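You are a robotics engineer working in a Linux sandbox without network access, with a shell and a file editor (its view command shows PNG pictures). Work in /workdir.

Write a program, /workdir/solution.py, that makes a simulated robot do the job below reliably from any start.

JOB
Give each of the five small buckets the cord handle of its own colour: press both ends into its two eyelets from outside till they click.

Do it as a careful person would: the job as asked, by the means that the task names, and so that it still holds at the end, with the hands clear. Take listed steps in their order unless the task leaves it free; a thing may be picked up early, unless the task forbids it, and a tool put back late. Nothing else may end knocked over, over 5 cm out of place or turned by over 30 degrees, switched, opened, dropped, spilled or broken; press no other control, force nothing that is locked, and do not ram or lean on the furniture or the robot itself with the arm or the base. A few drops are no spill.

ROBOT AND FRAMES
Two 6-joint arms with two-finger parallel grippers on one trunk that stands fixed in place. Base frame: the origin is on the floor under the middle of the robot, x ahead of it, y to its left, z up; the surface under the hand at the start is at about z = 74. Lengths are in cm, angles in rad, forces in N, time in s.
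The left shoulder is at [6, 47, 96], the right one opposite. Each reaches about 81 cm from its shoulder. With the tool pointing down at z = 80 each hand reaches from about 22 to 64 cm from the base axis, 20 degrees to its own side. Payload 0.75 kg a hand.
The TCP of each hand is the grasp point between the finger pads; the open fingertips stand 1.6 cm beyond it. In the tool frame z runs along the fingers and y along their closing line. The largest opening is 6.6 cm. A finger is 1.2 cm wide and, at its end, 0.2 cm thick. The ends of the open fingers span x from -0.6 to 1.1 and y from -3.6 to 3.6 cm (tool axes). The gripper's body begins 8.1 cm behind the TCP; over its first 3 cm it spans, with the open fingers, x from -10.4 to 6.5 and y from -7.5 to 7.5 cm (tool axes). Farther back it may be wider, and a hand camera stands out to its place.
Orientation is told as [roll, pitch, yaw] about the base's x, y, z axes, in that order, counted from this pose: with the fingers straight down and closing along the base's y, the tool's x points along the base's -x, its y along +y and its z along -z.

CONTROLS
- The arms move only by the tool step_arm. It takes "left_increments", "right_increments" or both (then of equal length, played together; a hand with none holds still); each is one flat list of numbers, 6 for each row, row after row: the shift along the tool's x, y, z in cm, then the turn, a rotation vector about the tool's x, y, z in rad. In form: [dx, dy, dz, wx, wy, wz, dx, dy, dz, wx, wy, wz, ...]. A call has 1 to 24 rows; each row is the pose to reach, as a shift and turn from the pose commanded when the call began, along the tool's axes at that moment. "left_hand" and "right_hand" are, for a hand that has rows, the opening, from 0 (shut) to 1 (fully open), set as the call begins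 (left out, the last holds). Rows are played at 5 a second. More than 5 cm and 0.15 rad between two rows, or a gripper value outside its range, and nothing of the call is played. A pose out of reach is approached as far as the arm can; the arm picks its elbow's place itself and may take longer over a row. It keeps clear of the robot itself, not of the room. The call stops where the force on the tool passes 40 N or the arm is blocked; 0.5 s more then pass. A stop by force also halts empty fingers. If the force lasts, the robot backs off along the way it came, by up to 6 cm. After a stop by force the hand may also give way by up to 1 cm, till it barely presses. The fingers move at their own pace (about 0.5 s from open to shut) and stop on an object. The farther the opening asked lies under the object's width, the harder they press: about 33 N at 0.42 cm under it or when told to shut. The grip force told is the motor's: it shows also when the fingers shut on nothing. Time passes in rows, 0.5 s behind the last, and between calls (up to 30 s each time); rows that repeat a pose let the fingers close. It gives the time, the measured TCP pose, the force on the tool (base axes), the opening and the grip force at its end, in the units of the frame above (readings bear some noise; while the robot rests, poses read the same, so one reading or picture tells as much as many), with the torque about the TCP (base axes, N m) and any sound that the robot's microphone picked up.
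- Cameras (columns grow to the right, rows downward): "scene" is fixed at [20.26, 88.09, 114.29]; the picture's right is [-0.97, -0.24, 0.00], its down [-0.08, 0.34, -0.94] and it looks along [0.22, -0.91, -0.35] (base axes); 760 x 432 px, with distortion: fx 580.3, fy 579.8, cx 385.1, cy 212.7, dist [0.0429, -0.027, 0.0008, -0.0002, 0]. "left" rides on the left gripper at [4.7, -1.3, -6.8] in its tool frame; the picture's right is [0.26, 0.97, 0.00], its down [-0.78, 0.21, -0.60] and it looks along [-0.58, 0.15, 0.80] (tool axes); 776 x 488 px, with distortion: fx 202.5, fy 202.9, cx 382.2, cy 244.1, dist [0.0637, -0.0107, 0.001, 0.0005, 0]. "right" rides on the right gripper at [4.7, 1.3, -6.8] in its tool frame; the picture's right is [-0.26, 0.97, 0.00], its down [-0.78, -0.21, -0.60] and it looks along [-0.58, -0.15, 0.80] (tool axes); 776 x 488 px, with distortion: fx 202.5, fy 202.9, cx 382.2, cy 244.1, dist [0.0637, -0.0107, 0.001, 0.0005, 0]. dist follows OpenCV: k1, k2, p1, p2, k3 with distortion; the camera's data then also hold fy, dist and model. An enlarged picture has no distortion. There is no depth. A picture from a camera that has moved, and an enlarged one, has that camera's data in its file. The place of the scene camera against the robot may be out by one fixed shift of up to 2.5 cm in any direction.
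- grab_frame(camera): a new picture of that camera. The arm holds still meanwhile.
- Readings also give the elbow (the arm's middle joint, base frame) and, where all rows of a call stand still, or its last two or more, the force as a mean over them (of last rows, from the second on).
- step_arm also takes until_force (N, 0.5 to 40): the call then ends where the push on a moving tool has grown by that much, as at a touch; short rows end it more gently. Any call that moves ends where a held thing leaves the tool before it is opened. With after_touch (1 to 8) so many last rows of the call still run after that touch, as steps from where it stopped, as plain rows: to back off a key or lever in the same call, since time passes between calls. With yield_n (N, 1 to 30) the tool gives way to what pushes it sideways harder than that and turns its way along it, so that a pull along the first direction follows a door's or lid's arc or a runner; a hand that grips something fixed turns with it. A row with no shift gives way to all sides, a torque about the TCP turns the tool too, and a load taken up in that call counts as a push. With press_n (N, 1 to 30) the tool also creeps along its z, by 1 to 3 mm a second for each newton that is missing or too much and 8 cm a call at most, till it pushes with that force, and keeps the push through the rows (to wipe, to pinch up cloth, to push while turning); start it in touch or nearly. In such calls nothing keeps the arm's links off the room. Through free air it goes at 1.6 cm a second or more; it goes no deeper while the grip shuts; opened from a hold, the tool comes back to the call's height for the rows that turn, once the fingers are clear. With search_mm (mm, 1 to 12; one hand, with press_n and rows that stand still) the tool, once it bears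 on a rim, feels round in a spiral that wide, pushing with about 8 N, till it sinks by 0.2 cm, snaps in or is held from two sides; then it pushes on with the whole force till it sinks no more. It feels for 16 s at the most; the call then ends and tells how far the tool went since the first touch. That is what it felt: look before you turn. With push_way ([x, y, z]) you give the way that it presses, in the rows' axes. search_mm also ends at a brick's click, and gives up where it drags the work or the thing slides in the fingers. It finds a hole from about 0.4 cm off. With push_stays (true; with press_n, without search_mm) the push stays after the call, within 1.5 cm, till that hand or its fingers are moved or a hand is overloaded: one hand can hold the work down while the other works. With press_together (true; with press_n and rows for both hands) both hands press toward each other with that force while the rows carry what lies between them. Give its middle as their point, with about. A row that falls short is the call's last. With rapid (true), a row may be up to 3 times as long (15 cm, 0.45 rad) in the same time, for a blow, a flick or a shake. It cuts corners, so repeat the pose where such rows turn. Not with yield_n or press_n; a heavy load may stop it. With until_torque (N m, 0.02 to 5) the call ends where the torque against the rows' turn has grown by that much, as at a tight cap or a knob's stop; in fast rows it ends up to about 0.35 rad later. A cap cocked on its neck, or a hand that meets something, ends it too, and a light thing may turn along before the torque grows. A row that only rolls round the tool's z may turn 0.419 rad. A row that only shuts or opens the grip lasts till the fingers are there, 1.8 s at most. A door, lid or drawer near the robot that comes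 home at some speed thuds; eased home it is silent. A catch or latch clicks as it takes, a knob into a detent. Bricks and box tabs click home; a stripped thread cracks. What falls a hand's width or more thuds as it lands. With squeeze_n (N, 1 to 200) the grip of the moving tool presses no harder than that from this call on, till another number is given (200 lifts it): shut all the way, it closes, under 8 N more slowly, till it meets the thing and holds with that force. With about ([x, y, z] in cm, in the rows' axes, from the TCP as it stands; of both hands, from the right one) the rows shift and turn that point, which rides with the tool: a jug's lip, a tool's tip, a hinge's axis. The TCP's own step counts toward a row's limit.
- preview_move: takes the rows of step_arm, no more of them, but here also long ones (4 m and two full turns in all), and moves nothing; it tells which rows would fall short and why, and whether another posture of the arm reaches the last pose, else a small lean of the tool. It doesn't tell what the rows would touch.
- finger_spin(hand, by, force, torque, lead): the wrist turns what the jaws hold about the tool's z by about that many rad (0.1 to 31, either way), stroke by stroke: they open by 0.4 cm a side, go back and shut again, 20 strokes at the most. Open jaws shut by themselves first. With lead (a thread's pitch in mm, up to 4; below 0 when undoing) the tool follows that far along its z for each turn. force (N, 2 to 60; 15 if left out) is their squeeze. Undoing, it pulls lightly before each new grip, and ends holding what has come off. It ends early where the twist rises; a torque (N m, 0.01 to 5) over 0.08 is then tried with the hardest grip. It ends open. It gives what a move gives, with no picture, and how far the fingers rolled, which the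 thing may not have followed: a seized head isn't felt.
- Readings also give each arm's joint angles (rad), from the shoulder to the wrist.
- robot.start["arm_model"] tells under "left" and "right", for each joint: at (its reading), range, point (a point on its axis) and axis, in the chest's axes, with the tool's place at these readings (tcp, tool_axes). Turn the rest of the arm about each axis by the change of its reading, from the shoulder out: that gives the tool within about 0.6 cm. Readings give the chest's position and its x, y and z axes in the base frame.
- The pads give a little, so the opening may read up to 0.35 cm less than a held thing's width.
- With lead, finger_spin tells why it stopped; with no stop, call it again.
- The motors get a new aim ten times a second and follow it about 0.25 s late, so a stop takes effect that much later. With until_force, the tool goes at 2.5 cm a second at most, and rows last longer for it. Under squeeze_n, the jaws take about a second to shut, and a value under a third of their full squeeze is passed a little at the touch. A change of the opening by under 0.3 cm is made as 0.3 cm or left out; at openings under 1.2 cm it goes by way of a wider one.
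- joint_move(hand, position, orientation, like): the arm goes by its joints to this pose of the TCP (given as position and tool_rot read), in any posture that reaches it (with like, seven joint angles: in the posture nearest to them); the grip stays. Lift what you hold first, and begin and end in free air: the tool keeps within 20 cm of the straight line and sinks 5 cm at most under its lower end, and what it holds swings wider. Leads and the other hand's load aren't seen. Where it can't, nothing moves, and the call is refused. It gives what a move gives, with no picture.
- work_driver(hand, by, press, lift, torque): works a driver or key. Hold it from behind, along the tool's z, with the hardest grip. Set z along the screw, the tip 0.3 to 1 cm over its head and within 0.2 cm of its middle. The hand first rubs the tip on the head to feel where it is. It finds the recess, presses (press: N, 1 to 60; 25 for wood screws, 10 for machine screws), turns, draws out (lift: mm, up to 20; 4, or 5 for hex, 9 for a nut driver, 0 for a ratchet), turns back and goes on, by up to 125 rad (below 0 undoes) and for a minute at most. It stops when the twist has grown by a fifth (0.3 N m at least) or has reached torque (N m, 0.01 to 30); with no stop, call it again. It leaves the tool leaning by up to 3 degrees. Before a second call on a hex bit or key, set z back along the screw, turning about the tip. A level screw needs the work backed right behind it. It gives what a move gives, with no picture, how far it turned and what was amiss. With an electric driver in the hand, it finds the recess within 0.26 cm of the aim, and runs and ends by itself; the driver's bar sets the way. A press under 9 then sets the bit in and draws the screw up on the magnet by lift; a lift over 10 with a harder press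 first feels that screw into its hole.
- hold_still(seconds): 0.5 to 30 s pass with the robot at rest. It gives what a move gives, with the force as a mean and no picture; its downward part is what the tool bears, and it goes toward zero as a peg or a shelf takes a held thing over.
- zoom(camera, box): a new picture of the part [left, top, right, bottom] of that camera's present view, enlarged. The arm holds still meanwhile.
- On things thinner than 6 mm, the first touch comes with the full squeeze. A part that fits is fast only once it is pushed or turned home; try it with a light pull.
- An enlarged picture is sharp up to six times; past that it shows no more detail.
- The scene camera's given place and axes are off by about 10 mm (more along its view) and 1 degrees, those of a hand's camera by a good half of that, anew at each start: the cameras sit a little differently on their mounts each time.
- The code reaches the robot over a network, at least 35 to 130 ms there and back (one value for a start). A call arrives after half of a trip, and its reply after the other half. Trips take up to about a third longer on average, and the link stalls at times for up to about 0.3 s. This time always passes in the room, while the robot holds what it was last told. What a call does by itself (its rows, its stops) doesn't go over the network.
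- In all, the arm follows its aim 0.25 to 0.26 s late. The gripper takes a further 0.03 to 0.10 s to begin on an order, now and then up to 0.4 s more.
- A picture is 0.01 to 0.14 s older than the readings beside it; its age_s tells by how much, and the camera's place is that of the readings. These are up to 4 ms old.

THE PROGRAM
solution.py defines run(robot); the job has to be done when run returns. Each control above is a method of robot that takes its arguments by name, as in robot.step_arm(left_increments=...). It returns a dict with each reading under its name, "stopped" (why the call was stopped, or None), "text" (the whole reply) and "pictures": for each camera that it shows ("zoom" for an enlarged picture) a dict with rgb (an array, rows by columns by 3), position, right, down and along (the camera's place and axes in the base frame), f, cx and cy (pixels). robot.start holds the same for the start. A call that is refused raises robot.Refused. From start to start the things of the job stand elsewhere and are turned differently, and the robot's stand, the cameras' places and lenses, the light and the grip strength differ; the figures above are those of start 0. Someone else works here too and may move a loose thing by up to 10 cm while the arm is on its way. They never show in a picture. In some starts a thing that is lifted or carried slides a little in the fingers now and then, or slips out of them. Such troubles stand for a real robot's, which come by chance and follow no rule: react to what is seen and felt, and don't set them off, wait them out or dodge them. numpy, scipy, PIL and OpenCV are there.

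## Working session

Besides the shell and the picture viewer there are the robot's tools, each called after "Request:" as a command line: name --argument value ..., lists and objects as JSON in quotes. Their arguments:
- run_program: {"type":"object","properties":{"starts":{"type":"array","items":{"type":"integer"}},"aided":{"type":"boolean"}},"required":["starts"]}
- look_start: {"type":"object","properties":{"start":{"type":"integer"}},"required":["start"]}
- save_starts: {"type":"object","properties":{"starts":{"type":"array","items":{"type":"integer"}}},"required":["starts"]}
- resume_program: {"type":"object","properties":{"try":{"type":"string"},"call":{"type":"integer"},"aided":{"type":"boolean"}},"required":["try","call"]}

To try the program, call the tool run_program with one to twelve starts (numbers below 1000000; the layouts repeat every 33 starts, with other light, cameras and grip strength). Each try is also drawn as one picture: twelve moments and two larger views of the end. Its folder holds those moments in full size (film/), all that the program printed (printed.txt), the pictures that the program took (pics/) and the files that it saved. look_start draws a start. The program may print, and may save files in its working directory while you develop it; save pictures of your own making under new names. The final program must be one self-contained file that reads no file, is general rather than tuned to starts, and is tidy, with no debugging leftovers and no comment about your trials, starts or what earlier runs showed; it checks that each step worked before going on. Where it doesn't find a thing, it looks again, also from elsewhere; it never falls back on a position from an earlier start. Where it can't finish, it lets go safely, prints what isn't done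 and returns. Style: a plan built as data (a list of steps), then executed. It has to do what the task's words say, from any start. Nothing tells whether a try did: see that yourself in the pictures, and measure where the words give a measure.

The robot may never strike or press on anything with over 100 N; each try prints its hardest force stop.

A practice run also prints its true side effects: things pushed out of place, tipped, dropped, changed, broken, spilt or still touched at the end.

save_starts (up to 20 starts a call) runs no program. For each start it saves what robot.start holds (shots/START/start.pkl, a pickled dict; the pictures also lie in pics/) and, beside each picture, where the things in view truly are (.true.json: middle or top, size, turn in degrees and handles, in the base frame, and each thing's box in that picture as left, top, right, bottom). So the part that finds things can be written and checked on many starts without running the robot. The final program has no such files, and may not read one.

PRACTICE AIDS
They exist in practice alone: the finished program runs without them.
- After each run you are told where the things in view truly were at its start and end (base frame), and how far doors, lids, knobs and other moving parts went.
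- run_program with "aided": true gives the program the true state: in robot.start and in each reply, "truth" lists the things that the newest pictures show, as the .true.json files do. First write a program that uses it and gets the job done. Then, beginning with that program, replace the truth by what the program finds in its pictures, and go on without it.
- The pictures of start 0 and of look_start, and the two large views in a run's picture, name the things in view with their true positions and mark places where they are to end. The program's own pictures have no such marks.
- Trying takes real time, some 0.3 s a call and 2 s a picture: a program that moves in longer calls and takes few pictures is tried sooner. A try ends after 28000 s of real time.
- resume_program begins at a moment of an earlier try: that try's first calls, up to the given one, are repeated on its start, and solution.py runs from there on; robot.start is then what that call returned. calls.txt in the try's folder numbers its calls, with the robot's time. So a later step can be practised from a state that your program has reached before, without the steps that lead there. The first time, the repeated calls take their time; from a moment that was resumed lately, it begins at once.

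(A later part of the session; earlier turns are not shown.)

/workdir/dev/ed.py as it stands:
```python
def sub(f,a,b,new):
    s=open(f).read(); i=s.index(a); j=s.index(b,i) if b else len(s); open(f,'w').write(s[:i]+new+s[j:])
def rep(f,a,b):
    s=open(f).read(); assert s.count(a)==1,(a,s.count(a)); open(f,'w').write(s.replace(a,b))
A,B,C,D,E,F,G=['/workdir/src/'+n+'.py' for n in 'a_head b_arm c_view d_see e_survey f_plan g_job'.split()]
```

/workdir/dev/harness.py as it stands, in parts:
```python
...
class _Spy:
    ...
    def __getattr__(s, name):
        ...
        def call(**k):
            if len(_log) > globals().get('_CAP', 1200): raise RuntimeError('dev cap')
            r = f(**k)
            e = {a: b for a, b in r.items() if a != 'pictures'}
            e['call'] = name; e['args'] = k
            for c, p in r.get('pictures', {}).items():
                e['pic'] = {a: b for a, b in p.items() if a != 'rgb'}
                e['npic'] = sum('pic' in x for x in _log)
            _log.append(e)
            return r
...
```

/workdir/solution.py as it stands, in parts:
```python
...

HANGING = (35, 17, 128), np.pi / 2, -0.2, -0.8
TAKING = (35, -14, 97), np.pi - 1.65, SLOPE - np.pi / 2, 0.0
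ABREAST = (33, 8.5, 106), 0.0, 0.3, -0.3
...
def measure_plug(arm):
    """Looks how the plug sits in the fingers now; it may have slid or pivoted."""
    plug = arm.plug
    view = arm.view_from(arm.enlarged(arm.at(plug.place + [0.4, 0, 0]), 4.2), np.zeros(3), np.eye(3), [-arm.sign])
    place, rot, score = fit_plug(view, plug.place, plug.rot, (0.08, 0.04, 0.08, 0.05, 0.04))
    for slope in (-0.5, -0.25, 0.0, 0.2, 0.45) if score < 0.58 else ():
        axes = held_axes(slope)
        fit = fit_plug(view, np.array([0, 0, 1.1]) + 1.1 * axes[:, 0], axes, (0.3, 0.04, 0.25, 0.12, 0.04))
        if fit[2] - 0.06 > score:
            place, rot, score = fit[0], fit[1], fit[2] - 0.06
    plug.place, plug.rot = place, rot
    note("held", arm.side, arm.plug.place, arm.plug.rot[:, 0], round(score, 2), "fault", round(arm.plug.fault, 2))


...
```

View /workdir/dev/m.jpg

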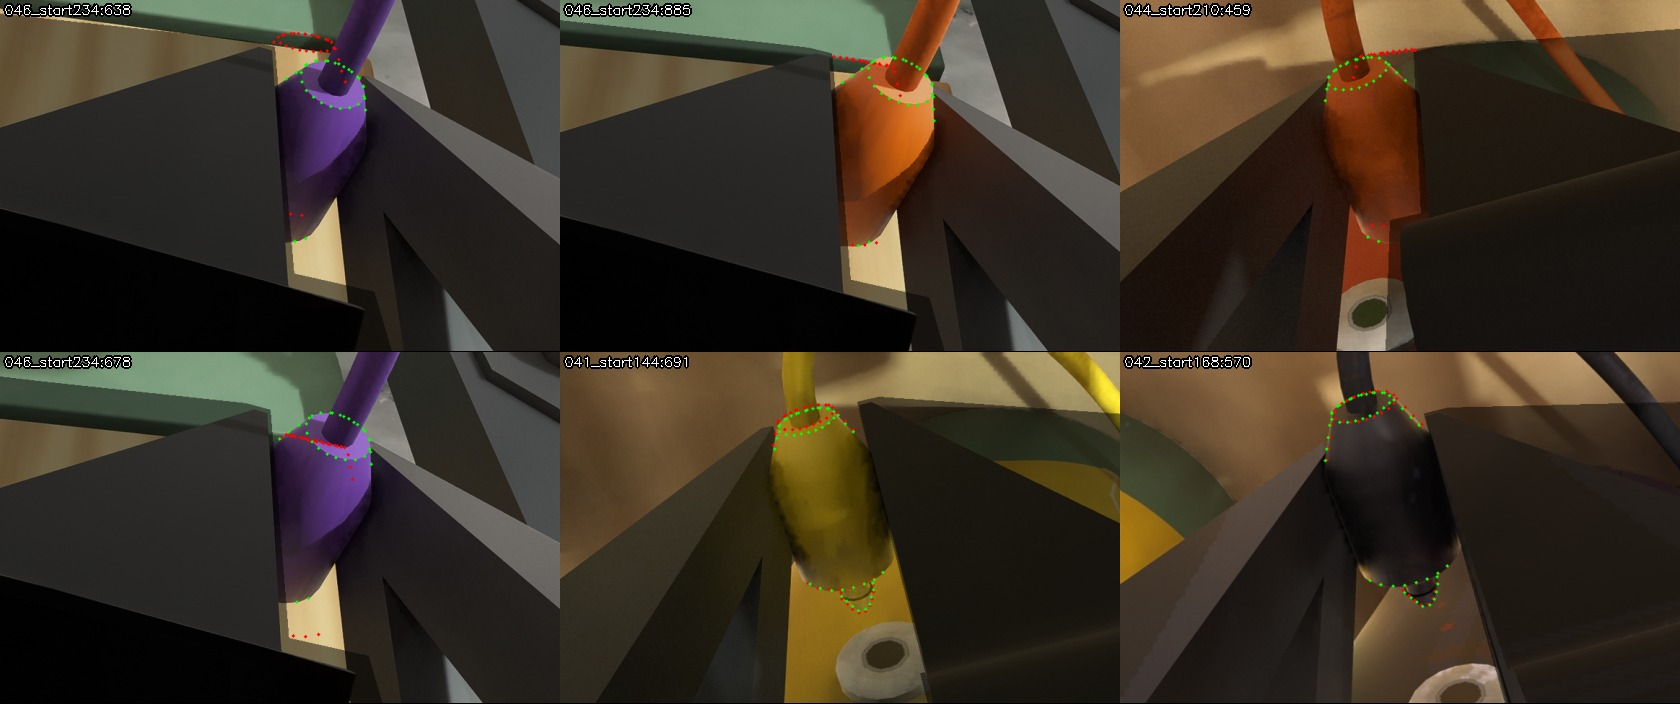

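```bash
cd /workdir/dev && cp -r ../src src_046 && python3 - <<'E'
from ed import *
rep(G,"(0.3, 0.04, 0.25, 0.12, 0.04))","(0.3, 0.04, 0.25, 0.12, 0.012))")
rep(G,"HANGING = (35, 17, 128)","HANGING = (33, 14, 128)")
rep(G,"TAKING = (35, -14, 97)","TAKING = (33, -11, 97)")
E
sed -i "s/'_CAP', 1200/'_CAP', 2500/" harness.py; cd .. && python3 dev/final.py && grep -cE "note\(|open\(|pickle" solution.py; rm -rf __pycache__; cp solution.py dev/final_v2.py
```

```text
unused top set()
undefined set()
attrs never read set()
unused in find_rims {'layer'}
unused in release_ends {'bucket'}
unused in map_buckets {'vote'}
1910 lines; longest 156
0
```

Request:
run_program --starts '[247,248,249,250,251,252,253,254,255,256,257,258]'

```text
start 247: the program ran to its end; ended at 1075 s after 758 calls; force stops 0; side effects: none; picture: runs/047_start247/film.png
truly, at the start (base frame, cm): cord handle middle [29.3, -10.8, 74.3]; cord end middle [26.8, -19.2, 74.6], turned 2.0 degrees; cord end middle [31.6, -19.2, 74.6], turned 177.0 degrees; cord handle middle [26.2, -29.1, 74.2]; cord end middle [28.1, -37.6, 74.6], turned -151.0 degrees; cord end middle [32.3, -35.3, 74.6], turned -151.0 degrees; cord handle middle [33.9, 12.2, 74.3]; cord end middle [32.1, 20.7, 74.6], turned -2.0 degrees; cord end middle [36.9, 20.4, 74.6], turned 174.0 degrees; cord handle middle [34.2, 34.9, 74.3]; cord end middle [29.1, 42.0, 74.6], turned 22.0 degrees; cord end middle [33.6, 43.6, 74.6], turned -162.0 degrees; cord handle middle [40.1, -7.8, 74.3]; cord end middle [34.7, -0.9, 74.6], turned 25.0 degrees; cord end middle [39.1, 0.9, 74.6], turned -160.0 degrees; small bucket middle [50.0, -12.3, 79.4], turned -90.0 degrees
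truly, at the end (base frame, cm): cord handle middle [64.8, 36.7, 79.4]; cord end middle [57.6, 37.5, 83.2], turned 106.0 degrees; cord handle middle [53.2, 16.5, 79.6]; cord end middle [60.5, 17.5, 83.2], turned 74.0 degrees; cord end middle [47.8, 21.3, 83.2], turned 73.0 degrees; cord handle middle [51.8, 5.7, 79.3]; cord end middle [58.4, 2.7, 83.2], turned 90.0 degrees; cord end middle [45.1, 2.9, 83.2], turned 89.0 degrees; cord handle middle [50.8, -9.9, 79.1]; cord end middle [43.9, -11.8, 83.2], turned 85.0 degrees; cord end middle [57.1, -13.0, 83.2], turned -98.0 degrees; cord handle middle [45.0, -35.4, 79.2]; cord end middle [51.4, -38.3, 83.2], turned -137.0 degrees; cord end middle [42.3, -28.6, 83.2], turned -136.0 degrees; small bucket middle [46.9, -33.5, 79.4], turned -137.0 degrees; small bucket middle [54.1, 19.4, 79.4], turned -107.0 degrees
Setback with the black handle in press_ends_in: the plug has shifted in the right hand

start 248: the program ran to its end; ended at 906 s after 626 calls; force stops 0; side effects: none; picture: runs/047_start248/film.png
truly, at the start (base frame, cm): cord handle middle [39.5, -10.1, 74.3]; cord end middle [33.9, -16.8, 74.6], turned -21.0 degrees; cord end middle [38.3, -18.7, 74.6], turned 155.0 degrees; cord handle middle [35.8, -34.7, 74.3]; cord end middle [35.9, -43.4, 74.6], turned 18.0 degrees; cord end middle [40.5, -42.0, 74.6], turned -166.0 degrees; cord handle middle [42.5, 9.9, 74.3]; cord end middle [39.6, 16.9, 74.6], turned 27.0 degrees; cord end middle [43.9, 19.1, 74.6], turned -158.0 degrees; cord handle middle [35.5, 35.2, 74.3]; cord end middle [29.2, 41.3, 74.6], turned 32.0 degrees; cord end middle [33.4, 43.7, 74.6], turned -152.0 degrees; cord handle middle [25.7, 7.9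, 74.1]; cord end middle [28.6, 16.1, 74.6], turned -36.0 degrees; cord end middle [32.5, 13.3, 74.6], turned -36.0 degrees; small bucket middle [51.5, 3.0, 79.4], turned -86.0 degrees
truly, at the end (base frame, cm): cord handle middle [45.1, 41.2, 79.4]; cord end middle [40.4, 35.6, 83.2], turned -63.0 degrees; cord handle middle [55.8, 25.4, 79.4]; cord end middle [50.5, 20.7, 83.5], turned 107.0 degrees; cord end middle [63.1, 25.0, 83.1], turned -70.0 degrees; cord handle middle [51.2, 5.7, 79.5]; cord end middle [45.0, 1.7, 83.2], turned 100.0 degrees; cord handle middle [55.9, -10.6, 79.3]; cord end middle [50.5, -15.3, 83.2], turned 108.0 degrees; cord handle middle [43.0, -31.3, 79.2]; cord end middle [50.0, -30.4, 83.2], turned -104.0 degrees; cord end middle [37.1, -27.5, 83.6], turned -108.0 degrees; small bucket middle [46.4, 38.5, 79.4], turned -64.0 degrees; small bucket middle [43.4, -28.8, 79.5], turned -103.0 degrees; small bucket middle [56.7, 22.8, 79.5], turned -71.0 degrees

start 249: the program ran to its end; ended at 964 s after 675 calls; force stops 0; side effects: none; picture: runs/047_start249/film.png
truly, at the start (base frame, cm): cord handle middle [39.6, 4.3, 74.3]; cord end middle [34.3, -2.4, 74.6], turned 158.0 degrees; cord end middle [38.9, -4.5, 74.6], turned 151.0 degrees; cord handle middle [36.5, -26.2, 74.3]; cord end middle [33.3, -34.3, 74.6], turned -3.0 degrees; cord end middle [38.1, -34.8, 74.6], turned 173.0 degrees; cord handle middle [36.2, 17.6, 74.3]; cord end middle [37.4, 26.2, 74.6], turned 156.0 degrees; cord end middle [41.8, 24.3, 74.6], turned 156.0 degrees; cord handle middle [38.5, 40.8, 74.3]; cord end middle [34.7, 48.7, 74.6], turned 12.0 degrees; cord end middle [39.5, 49.5, 74.6], turned -173.0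 degrees; cord handle middle [35.5, 9.2, 74.4]; cord end middle [34.5, 17.9, 74.6], turned -9.0 degrees; cord end middle [39.4, 16.9, 74.6], turned 167.0 degrees; small bucket middle [56.7, -8.6, 79.4], turned -69.0 degrees
truly, at the end (base frame, cm): cord handle middle [57.3, 44.1, 79.1]; cord end middle [50.4, 45.8, 83.2], turned 97.0 degrees; cord end middle [63.6, 47.4, 83.2], turned 96.0 degrees; cord handle middle [59.7, 26.4, 79.5]; cord end middle [66.5, 28.5, 83.9], turned 131.0 degrees; cord end middle [53.3, 29.9, 83.1], turned 90.0 degrees; cord handle middle [57.4, 5.6, 79.5]; cord end middle [63.5, 9.1, 83.2], turned 99.0 degrees; cord end middle [50.4, 7.0, 83.2], turned 99.0 degrees; cord handle middle [56.2, -5.0, 79.6]; cord end middle [51.4, -10.6, 83.0], turned 114.0 degrees; cord handle middle [50.1, -30.8, 79.2]; small bucket middle [50.8, -28.5, 79.4], turned -109.0 degrees; small bucket middle [57.0, 46.6, 79.4], turned -83.0 degrees; small bucket middle [60.1, 29.2, 79.6], turned -96.0 degrees; handle box middle [42.0, -76.5, 75.9], turned -84.0 degrees

start 250: the program ran to its end; ended at 1029 s after 732 calls; force stops 0; side effects: none; picture: runs/047_start250/film.png
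truly, at the start (base frame, cm): cord handle middle [34.5, 10.0, 74.3]; cord end middle [34.4, 1.3, 74.6], turned 14.0 degrees; cord end middle [38.8, 2.4, 74.6], turned -166.0 degrees; cord handle middle [32.2, -23.1, 74.3]; cord end middle [29.8, -31.4, 74.6], turned 2.0 degrees; cord end middle [34.6, -31.5, 74.6], turned 178.0 degrees; cord handle middle [29.0, 18.7, 74.3]; cord end middle [27.8, 27.3, 74.6], turned -6.0 degrees; cord end middle [32.6, 26.6, 74.6], turned 169.0 degrees; cord handle middle [37.1, 44.5, 74.3]; cord end middle [30.1, 49.7, 74.6], turned 40.0 degrees; cord end middle [33.9, 52.7, 74.6], turned -145.0 degrees; cord handle middle [26.4, 8.6, 74.2]; cord end middle [28.1, 17.2, 74.6], turned -27.0 degrees; cord end middle [32.5, 14.8, 74.6], turned 151.0 degrees; small bucket middle [51.6, -4.4, 79.4], turned -73.0 degrees
truly, at the end (base frame, cm): cord handle middle [60.8, 42.3, 79.5]; cord end middle [55.8, 47.4, 83.2], turned 74.0 degrees; cord handle middle [50.8, 30.2, 79.2]; cord end middle [57.7, 28.9, 83.2], turned -80.0 degrees; cord end middle [44.6, 26.6, 83.2], turned -80.0 degrees; cord handle middle [53.3, 10.9, 79.2]; cord end middle [59.2, 14.9, 83.2], turned -78.0 degrees; cord end middle [46.2, 12.2, 83.2], turned -78.0 degrees; cord handle middle [51.8, -2.1, 79.1]; cord end middle [45.6, -5.5, 83.2], turned 99.0 degrees; cord end middle [58.7, -3.4, 83.2], turned 104.0 degrees; cord handle middle [56.2, -23.5, 79.2]; cord end middle [63.2, -22.1, 83.2], turned -100.0 degrees; cord end middle [50.1, -19.9, 83.2], turned -99.0 degrees; small bucket middle [51.1, 27.7, 79.4], turned -80.0 degrees; handle box middle [37.0, -71.5, 75.9], turned -84.0 degrees
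Setback with the yellow handle in bring_bucket: a move was cut short: stopped in row 5 (right hand): the held thing left the tool; the commanded pose is now the measured one

start 251: the program ran to its end; ended at 1227 s after 934 calls; force stops 0; side effects: none; picture: runs/047_start251/film.png
truly, at the start (base frame, cm): cord handle middle [35.9, -5.6, 74.3]; cord end middle [37.4, -14.2, 74.6], turned 28.0 degrees; cord end middle [41.7, -12.1, 74.6], turned -156.0 degrees; cord handle middle [42.8, -38.7, 74.3]; cord end middle [43.2, -45.8, 74.6], turned -5.0 degrees; cord handle middle [46.2, 18.9, 74.3]; cord end middle [41.9, 25.5, 74.6], turned 33.0 degrees; cord end middle [46.0, 28.0, 74.6], turned -151.0 degrees; cord handle middle [38.7, 30.5, 74.3]; cord end middle [36.9, 39.0, 74.6], turned -2.0 degrees; cord end middle [41.7, 38.6, 74.6], turned 173.0 degrees; cord handle middle [45.0, -7.4, 74.3]; cord end middle [39.6, -0.6, 74.6], turned 24.0 degrees; cord end middle [44.1, 1.2, 74.6], turned -160.0 degrees; small bucket middle [48.9, -36.0, 79.4], turned -88.0 degrees; small bucket middle [59.3, -16.8, 79.4], turned -78.0 degrees
truly, at the end (base frame, cm): cord handle middle [65.2, 31.0, 79.4]; cord end middle [58.7, 33.9, 83.2], turned 89.0 degrees; cord handle middle [57.0, 13.8, 79.7]; cord end middle [50.2, 16.6, 83.2], turned 90.0 degrees; cord handle middle [57.2, 1.0, 79.4]; cord end middle [64.3, 1.9, 83.2], turned 121.0 degrees; cord end middle [52.9, -4.9, 83.2], turned 121.0 degrees; cord handle middle [59.0, -14.5, 79.1]; cord end middle [53.1, -18.5, 83.2], turned 104.0 degrees; cord end middle [66.0, -15.3, 83.2], turned 105.0 degrees; cord handle middle [48.7, -33.4, 79.2]; cord end middle [42.5,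 -36.8, 83.1], turned 98.0 degrees; cord end middle [55.6, -35.1, 83.4], turned 97.0 degrees; small bucket middle [49.1, -36.0, 79.4], turned -83.0 degrees; small bucket middle [65.3, 33.9, 79.4], turned -91.0 degrees; small bucket middle [56.9, 16.7, 79.4], turned -89.0 degrees

start 252: the program ran to its end; ended at 1115 s after 766 calls; force stops 0; side effects: none; picture: runs/047_start252/film.png
truly, at the start (base frame, cm): cord handle middle [36.1, -6.1, 74.3]; cord end middle [33.3, -14.3, 74.6], turned -1.0 degrees; cord end middle [38.0, -14.5, 74.6], turned 175.0 degrees; cord handle middle [24.7, -22.1, 74.3]; cord end middle [25.8, -30.7, 74.6], turned 25.0 degrees; cord end middle [30.2, -28.8, 74.6], turned -159.0 degrees; cord handle middle [29.6, 14.5, 74.3]; cord end middle [21.9, 19.8, 74.6], turned 20.0 degrees; cord end middle [26.6, 21.1, 74.6], turned -166.0 degrees; cord handle middle [26.8, 40.9, 74.3]; cord end middle [28.4, 49.4, 74.6], turned -24.0 degrees; cord end middle [32.7, 47.3, 74.6], turned 151.0 degrees; cord handle middle [27.9, 2.4, 74.3]; cord end middle [24.6, 10.5, 74.6], turned 9.0 degrees; cord end middle [29.4, 11.0, 74.6], turned 172.0 degrees; small bucket middle [48.3, -13.2, 79.4], turned -94.0 degrees
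truly, at the end (base frame, cm): cord handle middle [36.6, 36.1, 79.3]; cord end middle [30.4, 32.4, 83.2], turned 98.0 degrees; cord end middle [43.5, 34.2, 83.2], turned -82.0 degrees; cord handle middle [48.5, 17.7, 79.0]; cord end middle [41.8, 20.1, 83.2], turned 91.0 degrees; cord end middle [55.1, 20.2, 83.2], turned -90.0 degrees; cord handle middle [46.8, 5.5, 79.5]; cord end middle [40.1, 2.9, 83.2], turned -91.0 degrees; cord end middle [53.4, 2.7, 83.2], turned 89.0 degrees; cord handle middle [49.6, -10.5, 79.4]; cord end middle [55.6, -14.7, 83.2], turned 79.0 degrees; cord end middle [42.6, -12.2, 83.2], turned 79.0 degrees; cord handle middle [56.7, -30.1, 79.4]; cord end middle [61.3, -35.7, 83.2], turned 63.0 degrees; cord end middle [49.4, -29.7, 83.2], turned 63.0 degrees; small bucket middle [36.9, 33.3, 79.4], turned -82.0 degrees

start 253: the program ran to its end; ended at 1145 s after 827 calls; force stops 0; side effects: none; picture: runs/047_start253/film.png
truly, at the start (base frame, cm): cord handle middle [36.7, -8.9, 74.3]; cord end middle [32.6, -17.2, 74.6], turned 7.0 degrees; cord end middle [37.3, -16.6, 74.6], turned -174.0 degrees; cord handle middle [38.7, -43.1, 74.3]; cord end middle [41.8, -51.2, 74.6], turned 39.0 degrees; cord end middle [45.6, -48.3, 74.6], turned -145.0 degrees; cord handle middle [27.2, 4.8, 74.2]; cord end middle [30.5, 12.8, 74.6], turned -39.0 degrees; cord end middle [34.2, 9.8, 74.6], turned -39.0 degrees; cord handle middle [39.6, 36.4, 74.2]; cord handle middle [31.1, -11.1, 74.3]; cord end middle [29.8, -4.0, 74.6], turned 21.0 degrees; cord end middle [34.4, -2.4, 74.6], turned -177.0 degrees; small bucket middle [51.5, -2.0, 79.4], turned -86.0 degrees; small bucket middle [56.1,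 14.9, 79.4], turned -77.0 degrees; small bucket middle [42.9, 30.8, 79.4], turned -89.0 degrees
truly, at the end (base frame, cm): cord handle middle [42.2, 33.3, 79.1]; cord end middle [48.9, 32.2, 83.2], turned -78.0 degrees; cord end middle [35.9, 29.6, 83.3], turned 101.0 degrees; cord handle middle [57.2, 12.5, 79.1]; cord end middle [50.1, 12.8, 83.2], turned 108.0 degrees; cord end middle [62.7, 17.0, 83.2], turned -72.0 degrees; cord handle middle [51.7, 0.8, 79.2]; cord end middle [46.3, -3.8, 83.2], turned 107.0 degrees; cord handle middle [62.1, -31.1, 79.5]; cord end middle [55.5, -34.1, 83.2], turned 92.0 degrees; small bucket middle [42.4, 30.9, 79.4], turned -79.0 degrees; small bucket middle [62.2, -33.8, 79.4], turned -88.0 degrees; small bucket middle [57.6, -18.8, 79.4], turned -83.0 degrees; small bucket middle [56.4, 14.9, 79.4], turned -72.0 degrees
Setback with the yellow handle in press_ends_in: a move was cut short: stopped in row 4 (right hand): the held thing left the tool; the commanded pose is now the measured one

start 254: the program ran to its end; ended at 1025 s after 748 calls; force stops 0; side effects: none; picture: runs/047_start254/film.png
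truly, at the start (base frame, cm): cord handle middle [34.2, -14.4, 74.3]; cord end middle [31.3, -22.6, 74.6], turned 175.0 degrees; cord end middle [36.0, -22.9, 74.6], turned -3.0 degrees; cord handle middle [30.2, -33.5, 74.3]; cord end middle [27.7, -41.9, 74.6], turned 1.0 degrees; cord end middle [32.5, -41.9, 74.6], turned 177.0 degrees; cord handle middle [31.3, 1.8, 74.3]; cord end middle [28.0, 9.9, 74.6], turned 5.0 degrees; cord end middle [33.0, 10.4, 74.6], turned -175.0 degrees; cord handle middle [41.6, 28.8, 74.3]; cord end middle [35.3, 34.9, 74.6], turned 32.0 degrees; cord end middle [39.5, 37.3, 74.6], turned -152.0 degrees; cord handle middle [32.1, -4.3, 74.4]; cord end middle [31.5, 4.5, 74.6], turned 168.0 degrees; cord end middle [36.2, 3.3, 74.6], turned 167.0 degrees; small bucket middle [51.5, -2.0, 79.4], turned -86.0 degrees
truly, at the end (base frame, cm): cord handle middle [49.7, 32.5, 79.1]; cord end middle [44.2, 36.8, 83.2], turned 72.0 degrees; cord end middle [56.8, 32.8, 83.2], turned 70.0 degrees; cord handle middle [56.7, 11.9, 79.1]; cord end middle [51.5, 16.7, 83.2], turned 69.0 degrees; cord end middle [63.9, 11.8, 83.2], turned 68.0 degrees; cord handle middle [52.6, 0.5, 79.2]; cord end middle [45.7, -1.9, 83.2], turned 87.0 degrees; cord end middle [59.0, -2.5, 83.2], turned 88.0 degrees; cord handle middle [51.9, -16.2, 79.7]; cord end middle [58.9, -18.2, 83.2], turned 100.0 degrees; cord handle middle [53.9, -41.1, 79.4]; cord end middle [51.4, -34.7, 83.9], turned 178.0 degrees; cord end middle [60.8, -44.1, 83.1], turned -142.0 degrees; small bucket middle [50.5, 34.8, 79.4], turned -108.0 degrees; small bucket middle [56.0, -39.2, 79.7], turned -135.0 degrees

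start 255: the program ran to its end; ended at 1036 s after 705 calls; force stops 0; side effects: none; picture: runs/047_start255/film.png
truly, at the start (base frame, cm): cord handle middle [40.1, -9.1, 74.3]; cord end middle [33.3, -14.5, 74.6], turned -33.0 degrees; cord end middle [37.2, -17.3, 74.6], turned 142.0 degrees; cord handle middle [40.4, -26.8, 74.3]; cord end middle [33.2, -31.8, 74.6], turned -37.0 degrees; cord end middle [37.0, -34.8, 74.6], turned 139.0 degrees; cord handle middle [40.9, 16.2, 74.3]; cord end middle [35.4, 23.1, 74.6], turned 18.0 degrees; cord end middle [40.0, 24.7, 74.6], turned -164.0 degrees; cord handle middle [39.3, 16.8, 74.3]; cord end middle [38.0, 32.2, 74.6], turned -179.0 degrees; cord end middle [44.2, 2.1, 74.6], turned 16.0 degrees; cord handle middle [38.3, -7.6, 74.3]; cord end middle [38.9, 1.1, 74.6], turned -17.0 degrees; cord end middle [43.4, -0.6, 74.6], turned 161.0 degrees; small bucket middle [56.3, 24.0, 79.4], turned -93.0 degrees
truly, at the end (base frame, cm): cord handle middle [60.8, 37.6, 79.7]; cord end middle [66.5, 42.2, 83.2], turned 103.0 degrees; cord end middle [53.6, 39.1, 83.2], turned 104.0 degrees; cord handle middle [56.5, 21.1, 79.2]; cord end middle [50.3, 24.7, 83.2], turned 82.0 degrees; cord end middle [63.4, 22.8, 83.2], turned 82.0 degrees; cord handle middle [57.5, 0.0, 79.8]; cord end middle [50.4, 2.1, 83.2], turned -81.0 degrees; cord end middle [63.5, 4.2, 83.2], turned -81.0 degrees; cord handle middle [55.2, -11.9, 79.2]; cord end middle [62.2, -13.9, 83.2], turned 98.0 degrees; cord end middle [49.0, -15.4, 83.2], turned 96.0 degrees; cord handle middle [54.5, -37.2, 79.7]; cord end middle [49.4, -31.9, 83.2], turned -111.0 degrees; cord end middle [61.8, -36.7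, 83.2], turned -111.0 degrees; small bucket middle [55.6, -34.3, 79.4], turned -111.0 degrees

start 256: the program ran to its end; ended at 968 s after 645 calls; force stops 0; side effects: none; picture: runs/047_start256/film.png
truly, at the start (base frame, cm): cord handle middle [24.2, -6.6, 74.3]; cord end middle [25.7, -15.1, 74.6], turned 28.0 degrees; cord end middle [30.0, -13.1, 74.6], turned -156.0 degrees; cord handle middle [23.0, -33.2, 74.3]; cord end middle [24.3, -41.8, 74.6], turned 26.0 degrees; cord end middle [28.6, -39.9, 74.6], turned -158.0 degrees; cord handle middle [41.8, 26.0, 74.3]; cord end middle [38.1, 32.3, 74.6], turned 40.0 degrees; cord end middle [41.9, 35.3, 74.6], turned -147.0 degrees; cord handle middle [26.2, 28.4, 74.3]; cord end middle [26.9, 37.1, 74.6], turned -18.0 degrees; cord end middle [31.4, 35.5, 74.6], turned 157.0 degrees; cord handle middle [28.1, 2.6, 74.3]; cord end middle [25.1, 10.8, 74.6], turned 7.0 degrees; cord end middle [29.9, 11.1, 74.6], turned -178.0 degrees; small bucket middle [49.2, -13.1, 79.4], turned -70.0 degrees
truly, at the end (base frame, cm): cord handle middle [52.4, 37.5, 79.1]; cord end middle [59.4, 36.3, 83.2], turned -79.0 degrees; cord end middle [46.3, 33.8, 83.2], turned -79.0 degrees; cord handle middle [51.4, 16.7, 79.1]; cord end middle [58.2, 19.1, 83.2], turned 88.0 degrees; cord handle middle [47.1, 5.6, 79.6]; cord end middle [53.4, 3.0, 83.2], turned 93.0 degrees; cord end middle [40.1, 2.8, 83.2], turned 91.0 degrees; cord handle middle [49.4, -10.5, 79.4]; cord end middle [43.5, -14.3, 83.5], turned 101.0 degrees; cord end middle [56.6, -11.9, 83.3], turned 102.0 degrees; cord handle middle [53.3, -35.6, 79.2]; cord end middle [59.6, -38.8, 83.2], turned -139.0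 degrees; cord end middle [50.7, -29.0, 83.4], turned -139.0 degrees; small bucket middle [52.9, 35.1, 79.4], turned -79.0 degrees; small bucket middle [55.1, -33.9, 79.4], turned -138.0 degrees

start 257: the program ran to its end; ended at 1432 s after 1012 calls; force stops 0; side effects: none; picture: runs/047_start257/film.png
truly, at the start (base frame, cm): cord handle middle [37.4, -4.5, 74.3]; cord end middle [34.2, -12.6, 74.6], turned -6.0 degrees; cord end middle [38.7, -13.1, 74.6], turned 174.0 degrees; cord handle middle [31.3, -23.6, 74.2]; cord end middle [32.7, -32.2, 74.6], turned -154.0 degrees; cord end middle [37.0, -30.1, 74.6], turned -154.0 degrees; cord handle middle [44.1, 21.8, 74.3]; cord end middle [40.2, 29.6, 74.6], turned 12.0 degrees; cord end middle [45.0, 30.5, 74.6], turned -172.0 degrees; cord handle middle [42.3, 43.0, 74.3]; cord end middle [40.8, 51.6, 74.6], turned -4.0 degrees; cord end middle [45.6, 51.1, 74.6], turned 172.0 degrees; cord handle middle [39.7, -5.1, 74.3]; cord end middle [33.9, 1.5, 74.6], turned 24.0 degrees; cord end middle [38.5, 3.6, 74.6], turned -156.0 degrees; small bucket middle [60.2, -9.3, 79.4], turned -81.0 degrees
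truly, at the end (base frame, cm): cord handle middle [57.9, 39.7, 79.3]; cord end middle [65.1, 40.2, 83.2], turned -98.0 degrees; cord end middle [52.6, 44.6, 83.2], turned 71.0 degrees; cord handle middle [56.8, 21.3, 79.2]; cord end middle [52.2, 26.8, 83.2], turned 62.0 degrees; cord end middle [63.9, 20.5, 83.2], turned 62.0 degrees; cord handle middle [57.7, 4.5, 79.8]; cord end middle [50.6, 6.5, 83.2], turned -81.0 degrees; cord handle middle [59.7, -6.6, 79.3]; cord end middle [54.4, -11.5, 83.2], turned 109.0 degrees; cord handle middle [62.5, -28.3, 79.6]; cord end middle [58.4, -22.7, 83.8], turned 40.0 degrees; small bucket middle [58.8, 42.4, 79.4], turned -109.0 degrees; small bucket middle [58.1, 23.6, 79.4], turned -118.0 degrees; small bucket middle [63.9, -25.9, 79.6], turned -121.0 degrees
Setback with the black handle in pick_cord: the black cord's end points the other way
Setback with the black handle in pick_cord: the black cord's end points the other way
Setback with the purple handle in press_ends_in: the purple bucket has slid from its place
Setback with the black handle in press_ends_in: the black bucket has slid from its place

start 258: the program ran to its end; ended at 2225 s after 1576 calls; force stops 0; side effects: none; picture: runs/047_start258/film.png
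truly, at the start (base frame, cm): cord handle middle [35.8, -10.2, 74.3]; cord end middle [32.1, -18.1, 74.6], turned -4.0 degrees; cord end middle [36.8, -18.9, 74.6], turned 165.0 degrees; cord handle middle [31.5, -28.4, 74.3]; cord end middle [28.0, -36.3, 74.6], turned -6.0 degrees; cord end middle [32.7, -37.0, 74.6], turned 170.0 degrees; cord handle middle [47.1, 18.2, 74.3]; cord end middle [40.7, 24.1, 74.6], turned 34.0 degrees; cord end middle [44.8, 26.6, 74.6], turned -151.0 degrees; cord handle middle [28.8, 36.8, 74.3]; cord end middle [30.8, 45.3, 74.6], turned -27.0 degrees; cord end middle [35.0, 43.0, 74.6], turned 149.0 degrees; cord handle middle [36.9, 1.0, 74.3]; cord end middle [36.1, 9.7, 74.6], turned -5.0 degrees; cord end middle [40.8, 8.8, 74.6], turned 163.0 degrees; small bucket middle [55.1, -12.4, 79.4], turned -84.0 degrees
truly, at the end (base frame, cm): cord handle middle [48.1, 42.2, 79.1]; cord end middle [55.4, 41.7, 83.2], turned -72.0 degrees; cord end middle [42.8, 37.6, 83.2], turned -72.0 degrees; cord handle middle [57.1, 18.2, 79.0]; cord end middle [50.6, 20.7, 83.2], turned 89.0 degrees; cord end middle [63.9, 20.5, 83.2], turned -90.0 degrees; cord handle middle [52.5, 0.7, 79.2]; cord end middle [59.3, 2.7, 83.2], turned 87.0 degrees; cord end middle [46.0, 3.5, 83.2], turned -93.0 degrees; cord handle middle [28.4, 16.4, 74.2]; cord end middle [31.9, 20.5, 74.8], turned -52.0 degrees; cord end middle [35.6, 19.8, 74.8], turned -156.0 degrees; cord handle middle [51.6, -31.7, 79.2]; cord end middle [46.0, -27.2, 83.2], turned -104.0 degrees; small bucket middle [49.1, 39.7, 79.4], turned -72.0 degrees; small bucket middle [52.4, -29.0, 79.4], turned -105.0 degrees
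Setback with the green handle in press_ends_in: the green bucket has slid from its place
Setback with the green handle in release_ends: the left hand cannot reach [47.4 12.6 94.2]
Setback with the yellow handle in bring_bucket: the yellow bucket cannot be brought
Setback with the yellow handle in bring_bucket: the yellow bucket cannot be brought
Setback with the yellow handle in bring_bucket: the yellow bucket cannot be brought
Setback with the yellow handle in bring_bucket: the yellow bucket cannot be brought
Setback with the yellow handle in bring_bucket: the yellow bucket cannot be brought
Setback with the yellow handle in bring_bucket: the yellow bucket cannot be brought
Setback with the yellow handle in bring_bucket: the yellow bucket cannot be brought
Setback with the yellow handle in bring_bucket: the yellow bucket cannot be brought
Setback with the yellow handle in bring_bucket: the yellow bucket cannot be brought
Setback with the yellow handle in bring_bucket: the yellow bucket cannot be brought
Setback with the orange handle in bring_bucket: the orange bucket cannot be brought
Setback with the orange handle in bring_bucket: the orange bucket cannot be brought
Setback with the orange handle in bring_bucket: the orange bucket cannot be brought
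Setback with the orange handle in bring_bucket: the orange bucket cannot be brought
Setback with the orange handle in bring_bucket: the orange bucket cannot be brought
Setback with the orange handle in bring_bucket: the orange bucket cannot be brought
Setback with the orange handle in bring_bucket: the orange bucket cannot be brought
Setback with the orange handle in bring_bucket: the orange bucket does not stand as it should
Setback with the orange handle in bring_bucket: the orange bucket does not stand as it should
Not done: the yellow bucket's handle has 0 of its 2 ends in.
```

View /workdir/runs/047_start258/film.png

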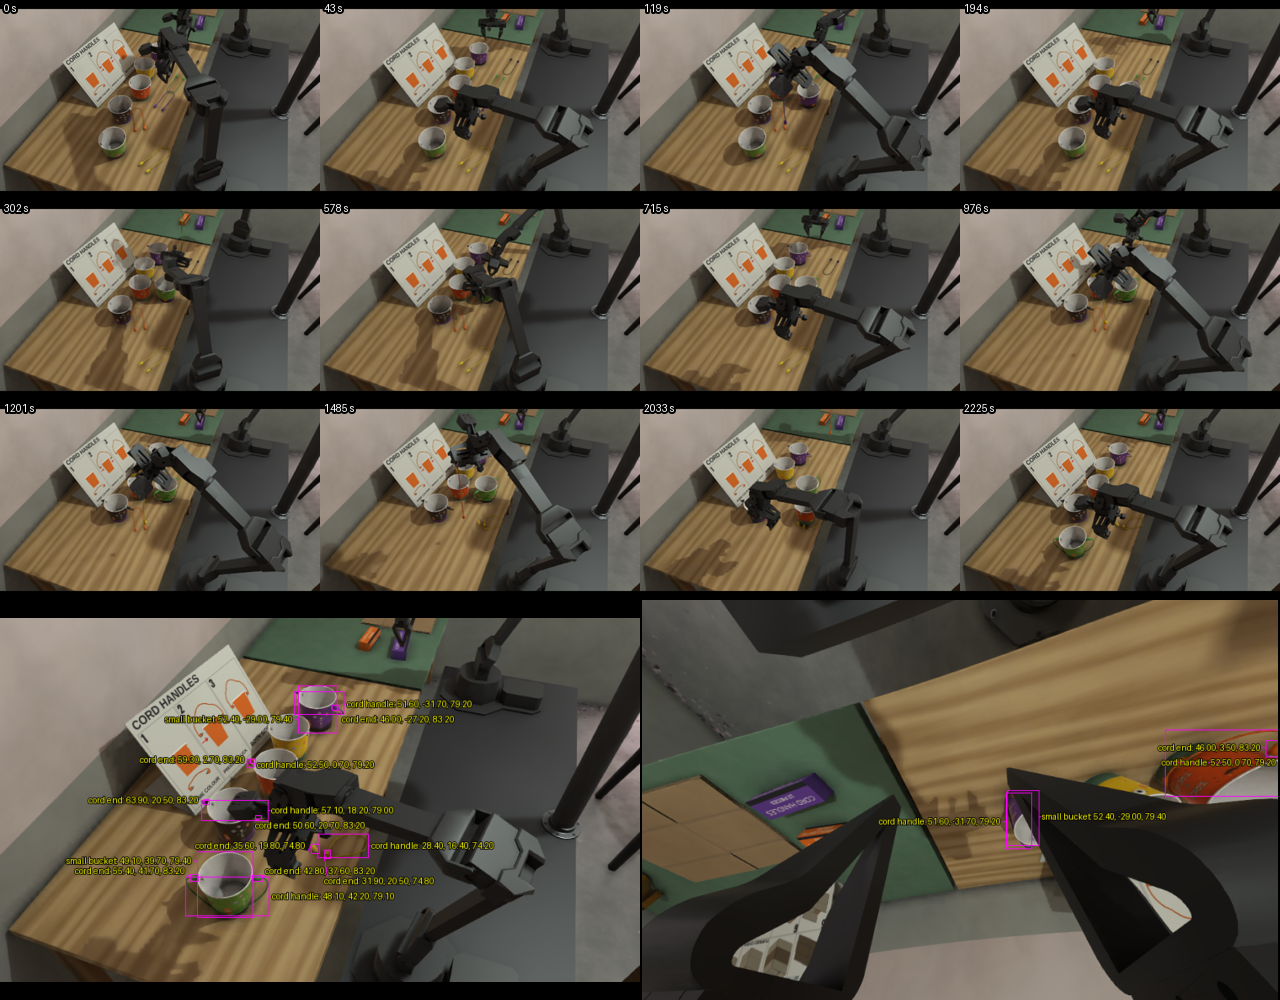

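```bash
cd /workdir; cat src/e_survey.py; cat dev/pic2.py; ls runs/047_start258/pics | wc -l
```

```text
BUCKET_VIEWS = [((40, 32, 103), 0.0, 0.45, 0.0), ((42, 10, 103), 0.0, 0.45, 0.0)]
CORD_VIEWS = [((34, 8, 103), 0.0, 0.0, 0.0), ((34, 38, 103), 0.0, 0.0, 0.0)]
MIDDLE_VIEWS = [((34, 6, 103), -0.4, 0.0, 0.0)]
SIDE_VIEWS = [((37, 52, 102), 0.0, 0.0, 0.0), ((42, 38, 98), -1.6, 0.0, 0.0), ((42, 12, 98), -1.6, 0.0, 0.0), ((42, 24, 98), 1.3, 0.0, 0.0)]


def varied(poses, attempt):
    """The same viewpoints, shifted and turned a little otherwise for each attempt."""
    return [(np.add(place, [0, 5 * np.sin(attempt) ** 2, 2 * np.sin(2 * attempt)]), yaw + 0.25 * np.sin(4 * attempt), *rest) for place, yaw, *rest in poses]


class Bucket:
    """What is known of one bucket and of the cord of its colour."""

    def __init__(self, colour):
        self.colour = colour
        self.place, self.angle, self.home, self.turned = None, 0.0, None, 0.0
        self.roll, self.allowance = 0.0, None
        self.ends, self.close_seen, self.tried, self.cord = [], [], [], np.zeros((0, 3))
        self.taken, self.seated, self.squeezes, self.troubles = False, 0, 0, 0

    def stands_at(self, place):
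        self.place = np.r_[place[:2], RIM_Z]

    def eyelet(self, toward):
        """Place and axes of the eyelet that faces most nearly along a direction."""
        outward = heading(self.angle) * np.sign(heading(self.angle) @ toward)
        return self.place + EYE_OUT * outward - EYE_DROP * UP, axes_along(outward)

    def choose_ends(self, found):
        """Takes the two best attested of some (score, place, axes) for the cord's ends; a close look counts above all."""
        groups = group_labels([plug_middle(*end[1:]) for end in found], 1.6)
        ends = [[end for end, label in zip(found, groups) if label == group] for group in set(groups)]
        ends.sort(key=lambda sightings: -sum((score - 0.4) ** 2 for score, _, _ in sightings))
        best = [max(sightings, key=lambda end: end[0])[1:] for sightings in ends[:2]]
        self.ends = [next((close for close in self.close_seen[::-1] if np.linalg.norm(plug_middle(*close) - plug_middle(*end)) < 1.2
                           and abs(close[1][:, 0] @ end[1][:, 0]) > 0.9), end) for end in best]


def steepness(views, points):
    """The sine of the steepest angle at which any of the views shows each point."""
    return np.max([view.clear(view.pixels(points)) * unit(view.place - points)[..., 2] for view in views], 0)


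def wood_tint(views):
    """The table's own colour in this camera."""
    grid = plan_grid((30, -40), (50, 40), 0.5, TABLE_Z)
    tints = np.vstack([tint(sample(v.rgb, v.pixels(grid)))[v.clear(v.pixels(grid))] for v in views])
    return np.median(tints[tints[:, 1] > 0.15], 0)


def peep_offset(arm, picture):
    """How far beside a held pin an eyelet has to be, for this camera to see it through the slit between the fingers."""
    view, rot = arm.view_from(picture, np.zeros(3), np.eye(3), width=1.12), held_axes(SLOPE)
    view.hide(GRASP + lathe(PLUG_BODY + PLUG_BARB, 12) @ rot.T)
    offsets = np.arange(-1.6, 1.61, 0.1)[:, None] * [0, 1, 0]
    shares = view.clear(view.pixels(GRASP + offsets[:, None] + lathe([(1.8, HOLE_RADIUS), (1.8, EYE_RADIUS)]) @ rot.T)).mean(1)
    note("peep", arm.side, arm.mount[0], shares.max(), offsets[(np.minimum(shares, 0.8) - 0.15 * np.abs(offsets[:, 1])).argmax()])
    return offsets[(np.minimum(shares, 0.8) - 0.15 * np.abs(offsets[:, 1])).argmax()]


def group_labels(places, distance):
    if len(places) < 2:
        return np.zeros(len(places), int)
    return fcluster(linkage(np.array(places)[:, :2], "average"), distance, "distance") - 1


def plug_middle(place, axes):
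    return place - axes[:, 0]


def rims_in(view):
    fits = [fit_rim(view, centre, radius) for centre, radius in find_rims(view)]
    return [(centre, axis) for centre, axis, share in fits if share > 0.6]


def calibrate(rig, shots):
    """Finds the joint errors with which all views agree on where the buckets stand."""
    sightings = []
    for arm, picture, joints in rig.paced(shots):
        place, rot = arm.pose_at(joints)
        sightings += [(arm, joints, rot.T @ (centre - place), rot.T @ axis, centre) for centre, axis in rims_in(arm.view(picture, joints))]
    if len(sightings) < 5:
        raise Trouble("too few buckets were seen")
    seen = np.array([sighting[4] for sighting in sightings])
    groups = group_labels(seen, 7)

    def misfit(x):
        rig.left.bias, rig.right.bias = x[:6], x[6:12]
        errors = [x[:12] / np.tile([0.02, 0.02, 0.02, 0.04, 0.04, 0.06], 2)]
        for (arm, joints, centre, axis, _), group in zip(sightings, groups):
            place, rot = arm.pose_at(joints)
            rim = np.r_[x[12 + 2 * group:14 + 2 * group], RIM_Z]
            errors += [(place + rot @ centre - rim) / (0.1 + 0.005 * np.linalg.norm(centre)), (rot @ axis)[:2] / 0.02]
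        return np.concatenate(errors)

    start = np.r_[np.zeros(12), np.ravel([seen[groups == group, :2].mean(0) for group in range(groups.max() + 1)])]
    misfit(least_squares(misfit, least_squares(misfit, start, loss="soft_l1").x, loss="cauchy", f_scale=1.5).x)


class Scene:
    """The table and the things on it, as last seen."""

    def __init__(self, rig):
        self.rig = rig
        self.buckets = [Bucket(colour) for colour in TINTS]
        self.near, self.sides, self.far = None, None, None

    def standing(self, but=None):
        return [bucket for bucket in self.buckets if bucket.place is not None and bucket is not but]

    def shoot(self, poses):
        shots = []
        for arm in self.rig.free_arms():
            arm.other.park()
            for pose in poses:
                arm.travel(*arm.mirrored(pose), Arm.WIDE)
                shots.append((arm, arm.picture(), arm.joints))
        return shots

    def survey(self, attempt):
        """Calibrates both hands and maps the table."""
        shots = self.shoot(varied(BUCKET_VIEWS + CORD_VIEWS + SIDE_VIEWS, attempt))
        for arm in self.rig.arms:
            own = [(picture, joints) for owner, picture, joints in shots if owner is arm]
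            arm.mount = fit_mount([picture for picture, _ in own], *arm.mount, arm.width)
            arm.wood, arm.peep = wood_tint([arm.view(*shot) for shot in own]), peep_offset(arm, own[0][0])
        calibrate(self.rig, shots)
        views = [arm.view(picture, joints) for arm, picture, joints in shots]
        self.map_buckets(views)
        self.map_edges([self.hide_buckets(view) for view in views])
        self.map_cords(views)

    def look_again(self, poses):
        views = [arm.view(picture, joints) for arm, picture, joints in self.shoot(poses)]
        self.map_buckets(views)
        self.map_cords([self.hide_buckets(view) for view in views])

    def map_edges(self, views):
        grid = plan_grid((12, -80), (82, 80), 0.5, TABLE_Z)
        votes = np.zeros(grid.shape[:2])
        for view in views:
            pixels = view.pixels(grid)
            wooden = (tint(sample(view.rgb, pixels)) - view.wood > 0.6 * GREY).all(-1)
            votes += view.clear(pixels) * (wooden - 0.5) * unit(view.place - grid)[..., 2] ** 4
        wooden = np.sign(votes)
        near = np.cumsum(wooden[:70, 80:-80].mean(1)).argmin()
        across_table = np.cumsum(wooden[near + 4:near + 50].mean(0) - 0.05)
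        self.near, self.sides = grid[near, 0, 0], grid[0, [across_table[:160].argmin(), 160 + across_table[160:].argmax()], 1]
        ends = grid[near + np.cumsum(wooden[near:] + 0.1, 0).argmax(0), 0, 0]
        on_table = (grid[0, :, 1] > self.sides[0] + 4) & (grid[0, :, 1] < self.sides[1] - 4)
        self.far = grid[0, on_table, 1], ndimage.minimum_filter(ndimage.median_filter(ends[on_table], 25), 9)

    def map_buckets(self, views):
        """Renews the buckets' places. A rim is told by the colour under it and by which bucket stood there."""
        sightings = [(centre, wall_colours(view, centre), np.linalg.norm(centre - view.place) ** -3)
                     for view in self.rig.paced(views) for centre, _ in rims_in(view) if abs(centre[2] - RIM_Z) < 1.3]
        if not sightings:
            return
        centres, colours, weights = map(np.array, zip(*sightings))
        groups = group_labels(centres, 7)
        members = [groups == group for group in range(groups.max() + 1)]
        places = np.array([np.average(centres[member], 0, weights[member]) for member in members])
        votes = np.array([colours[member].sum(0) / (colours[member].sum() + 0.04) for member in members])
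        for vote, bucket in zip(votes.T, self.buckets):
            if bucket.place is not None:
                moved = np.linalg.norm(places - bucket.place, axis=1)
                vote += (1.0 * (moved < 3.5) - 0.6 * (moved > 13)) / np.sqrt([member.sum() for member in members])
        for group, index in zip(*linear_sum_assignment(-np.maximum(votes, 0.35))):
            if votes[group, index] > 0.35:
                self.buckets[index].stands_at(places[group])

    def hide_buckets(self, view):
        """Marks what the buckets cover in a view, so that their walls are not taken for cords."""
        for bucket in self.standing():
            outline = np.vstack([circle(bucket.place, RIM_RADIUS + 0.5, 16)[0], circle(bucket.place - RIM_HEIGHT * UP, FOOT_RADIUS + 0.6, 16)[0]])
            view.hide(outline)
        return view

    def map_cords(self, views):
        """Renews what is known of the loose cords, as far as these views show the table."""
        low, high = (self.near - 1, self.sides[0] + 1), (max(bucket.place[0] for bucket in self.standing()) + 4, self.sides[1] - 1)
        grid = plan_grid(low, high, 0.2, TABLE_Z + 0.3)
        steepest = np.maximum(0.5, steepness(views, grid) - 0.02)
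        found = {bucket: [] for bucket in self.buckets if not bucket.taken}
        lying = {bucket: np.zeros(grid.shape[:2], bool) for bucket in found}
        for view in self.rig.paced(views if found else []):
            pixels, own = view.pixels(grid), steepness([view], grid) > steepest
            fine = plan_grid(np.maximum(low, view.place[:2] - 30), np.minimum(high, view.place[:2] + 30), 0.1, TABLE_Z + PLUG_RADIUS)
            fine_pixels = view.pixels(fine)
            seen = view.clear(fine_pixels) & (unit(view.place - fine)[..., 2] > 0.4)
            for bucket in found:
                match = view.match(bucket.colour)
                lying[bucket] |= (sample(match, pixels) > 0.4) & own
                found[bucket] += find_plugs(view, match, fine, fine_pixels, seen)
        for bucket, ends in found.items():
            ends = [end for end in ends if bucket.colour != "black" or plug_middle(*end[1:])[0] > self.near + 1.2]
            bucket.choose_ends(ends + [(0.41 if steepness(views, place[None])[0] > 0.8 else 0.7, place, axes) for place, axes in bucket.ends])
            unseen = bucket.cord[steepness(views, bucket.cord) < 0.5] if len(bucket.cord) else bucket.cord
            bucket.cord = np.vstack([grid[lying[bucket] & (grid[..., 0] > self.near + 1.5)], unseen])
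from lib import *
# pic2.py cols width run:a-b   (no log needed)
n=int(sys.argv[1]); w=int(sys.argv[2]); Q=[];L=[]
for s in sys.argv[3:]:
    run,ids=s.split(':'); run=sorted(glob.glob('/workdir/runs/'+run))[0]
    fs=sorted(glob.glob(run+'/pics/*.png'),key=lambda f:int(os.path.basename(f).split('_')[0]))
    calls=[l.split() for l in open(run+'/calls.txt') if 'zoom' in l or 'grab' in l]
    fs=fs[len(fs)-len(calls):]
    for t in ids.split(','):
        a,b=(t.split('-')+[t])[:2]
        for f,c in zip(fs,calls):
            if int(a)<=int(c[0])<=int(b):
                j=json.load(open(f[:-3]+'json')); Q.append(cv2.imread(f)[...,::-1]); L.append(f"{c[0]} {c[1]}s {np.round(j['position'])}")
tile(Q,n,w,labels=L)
1190
```

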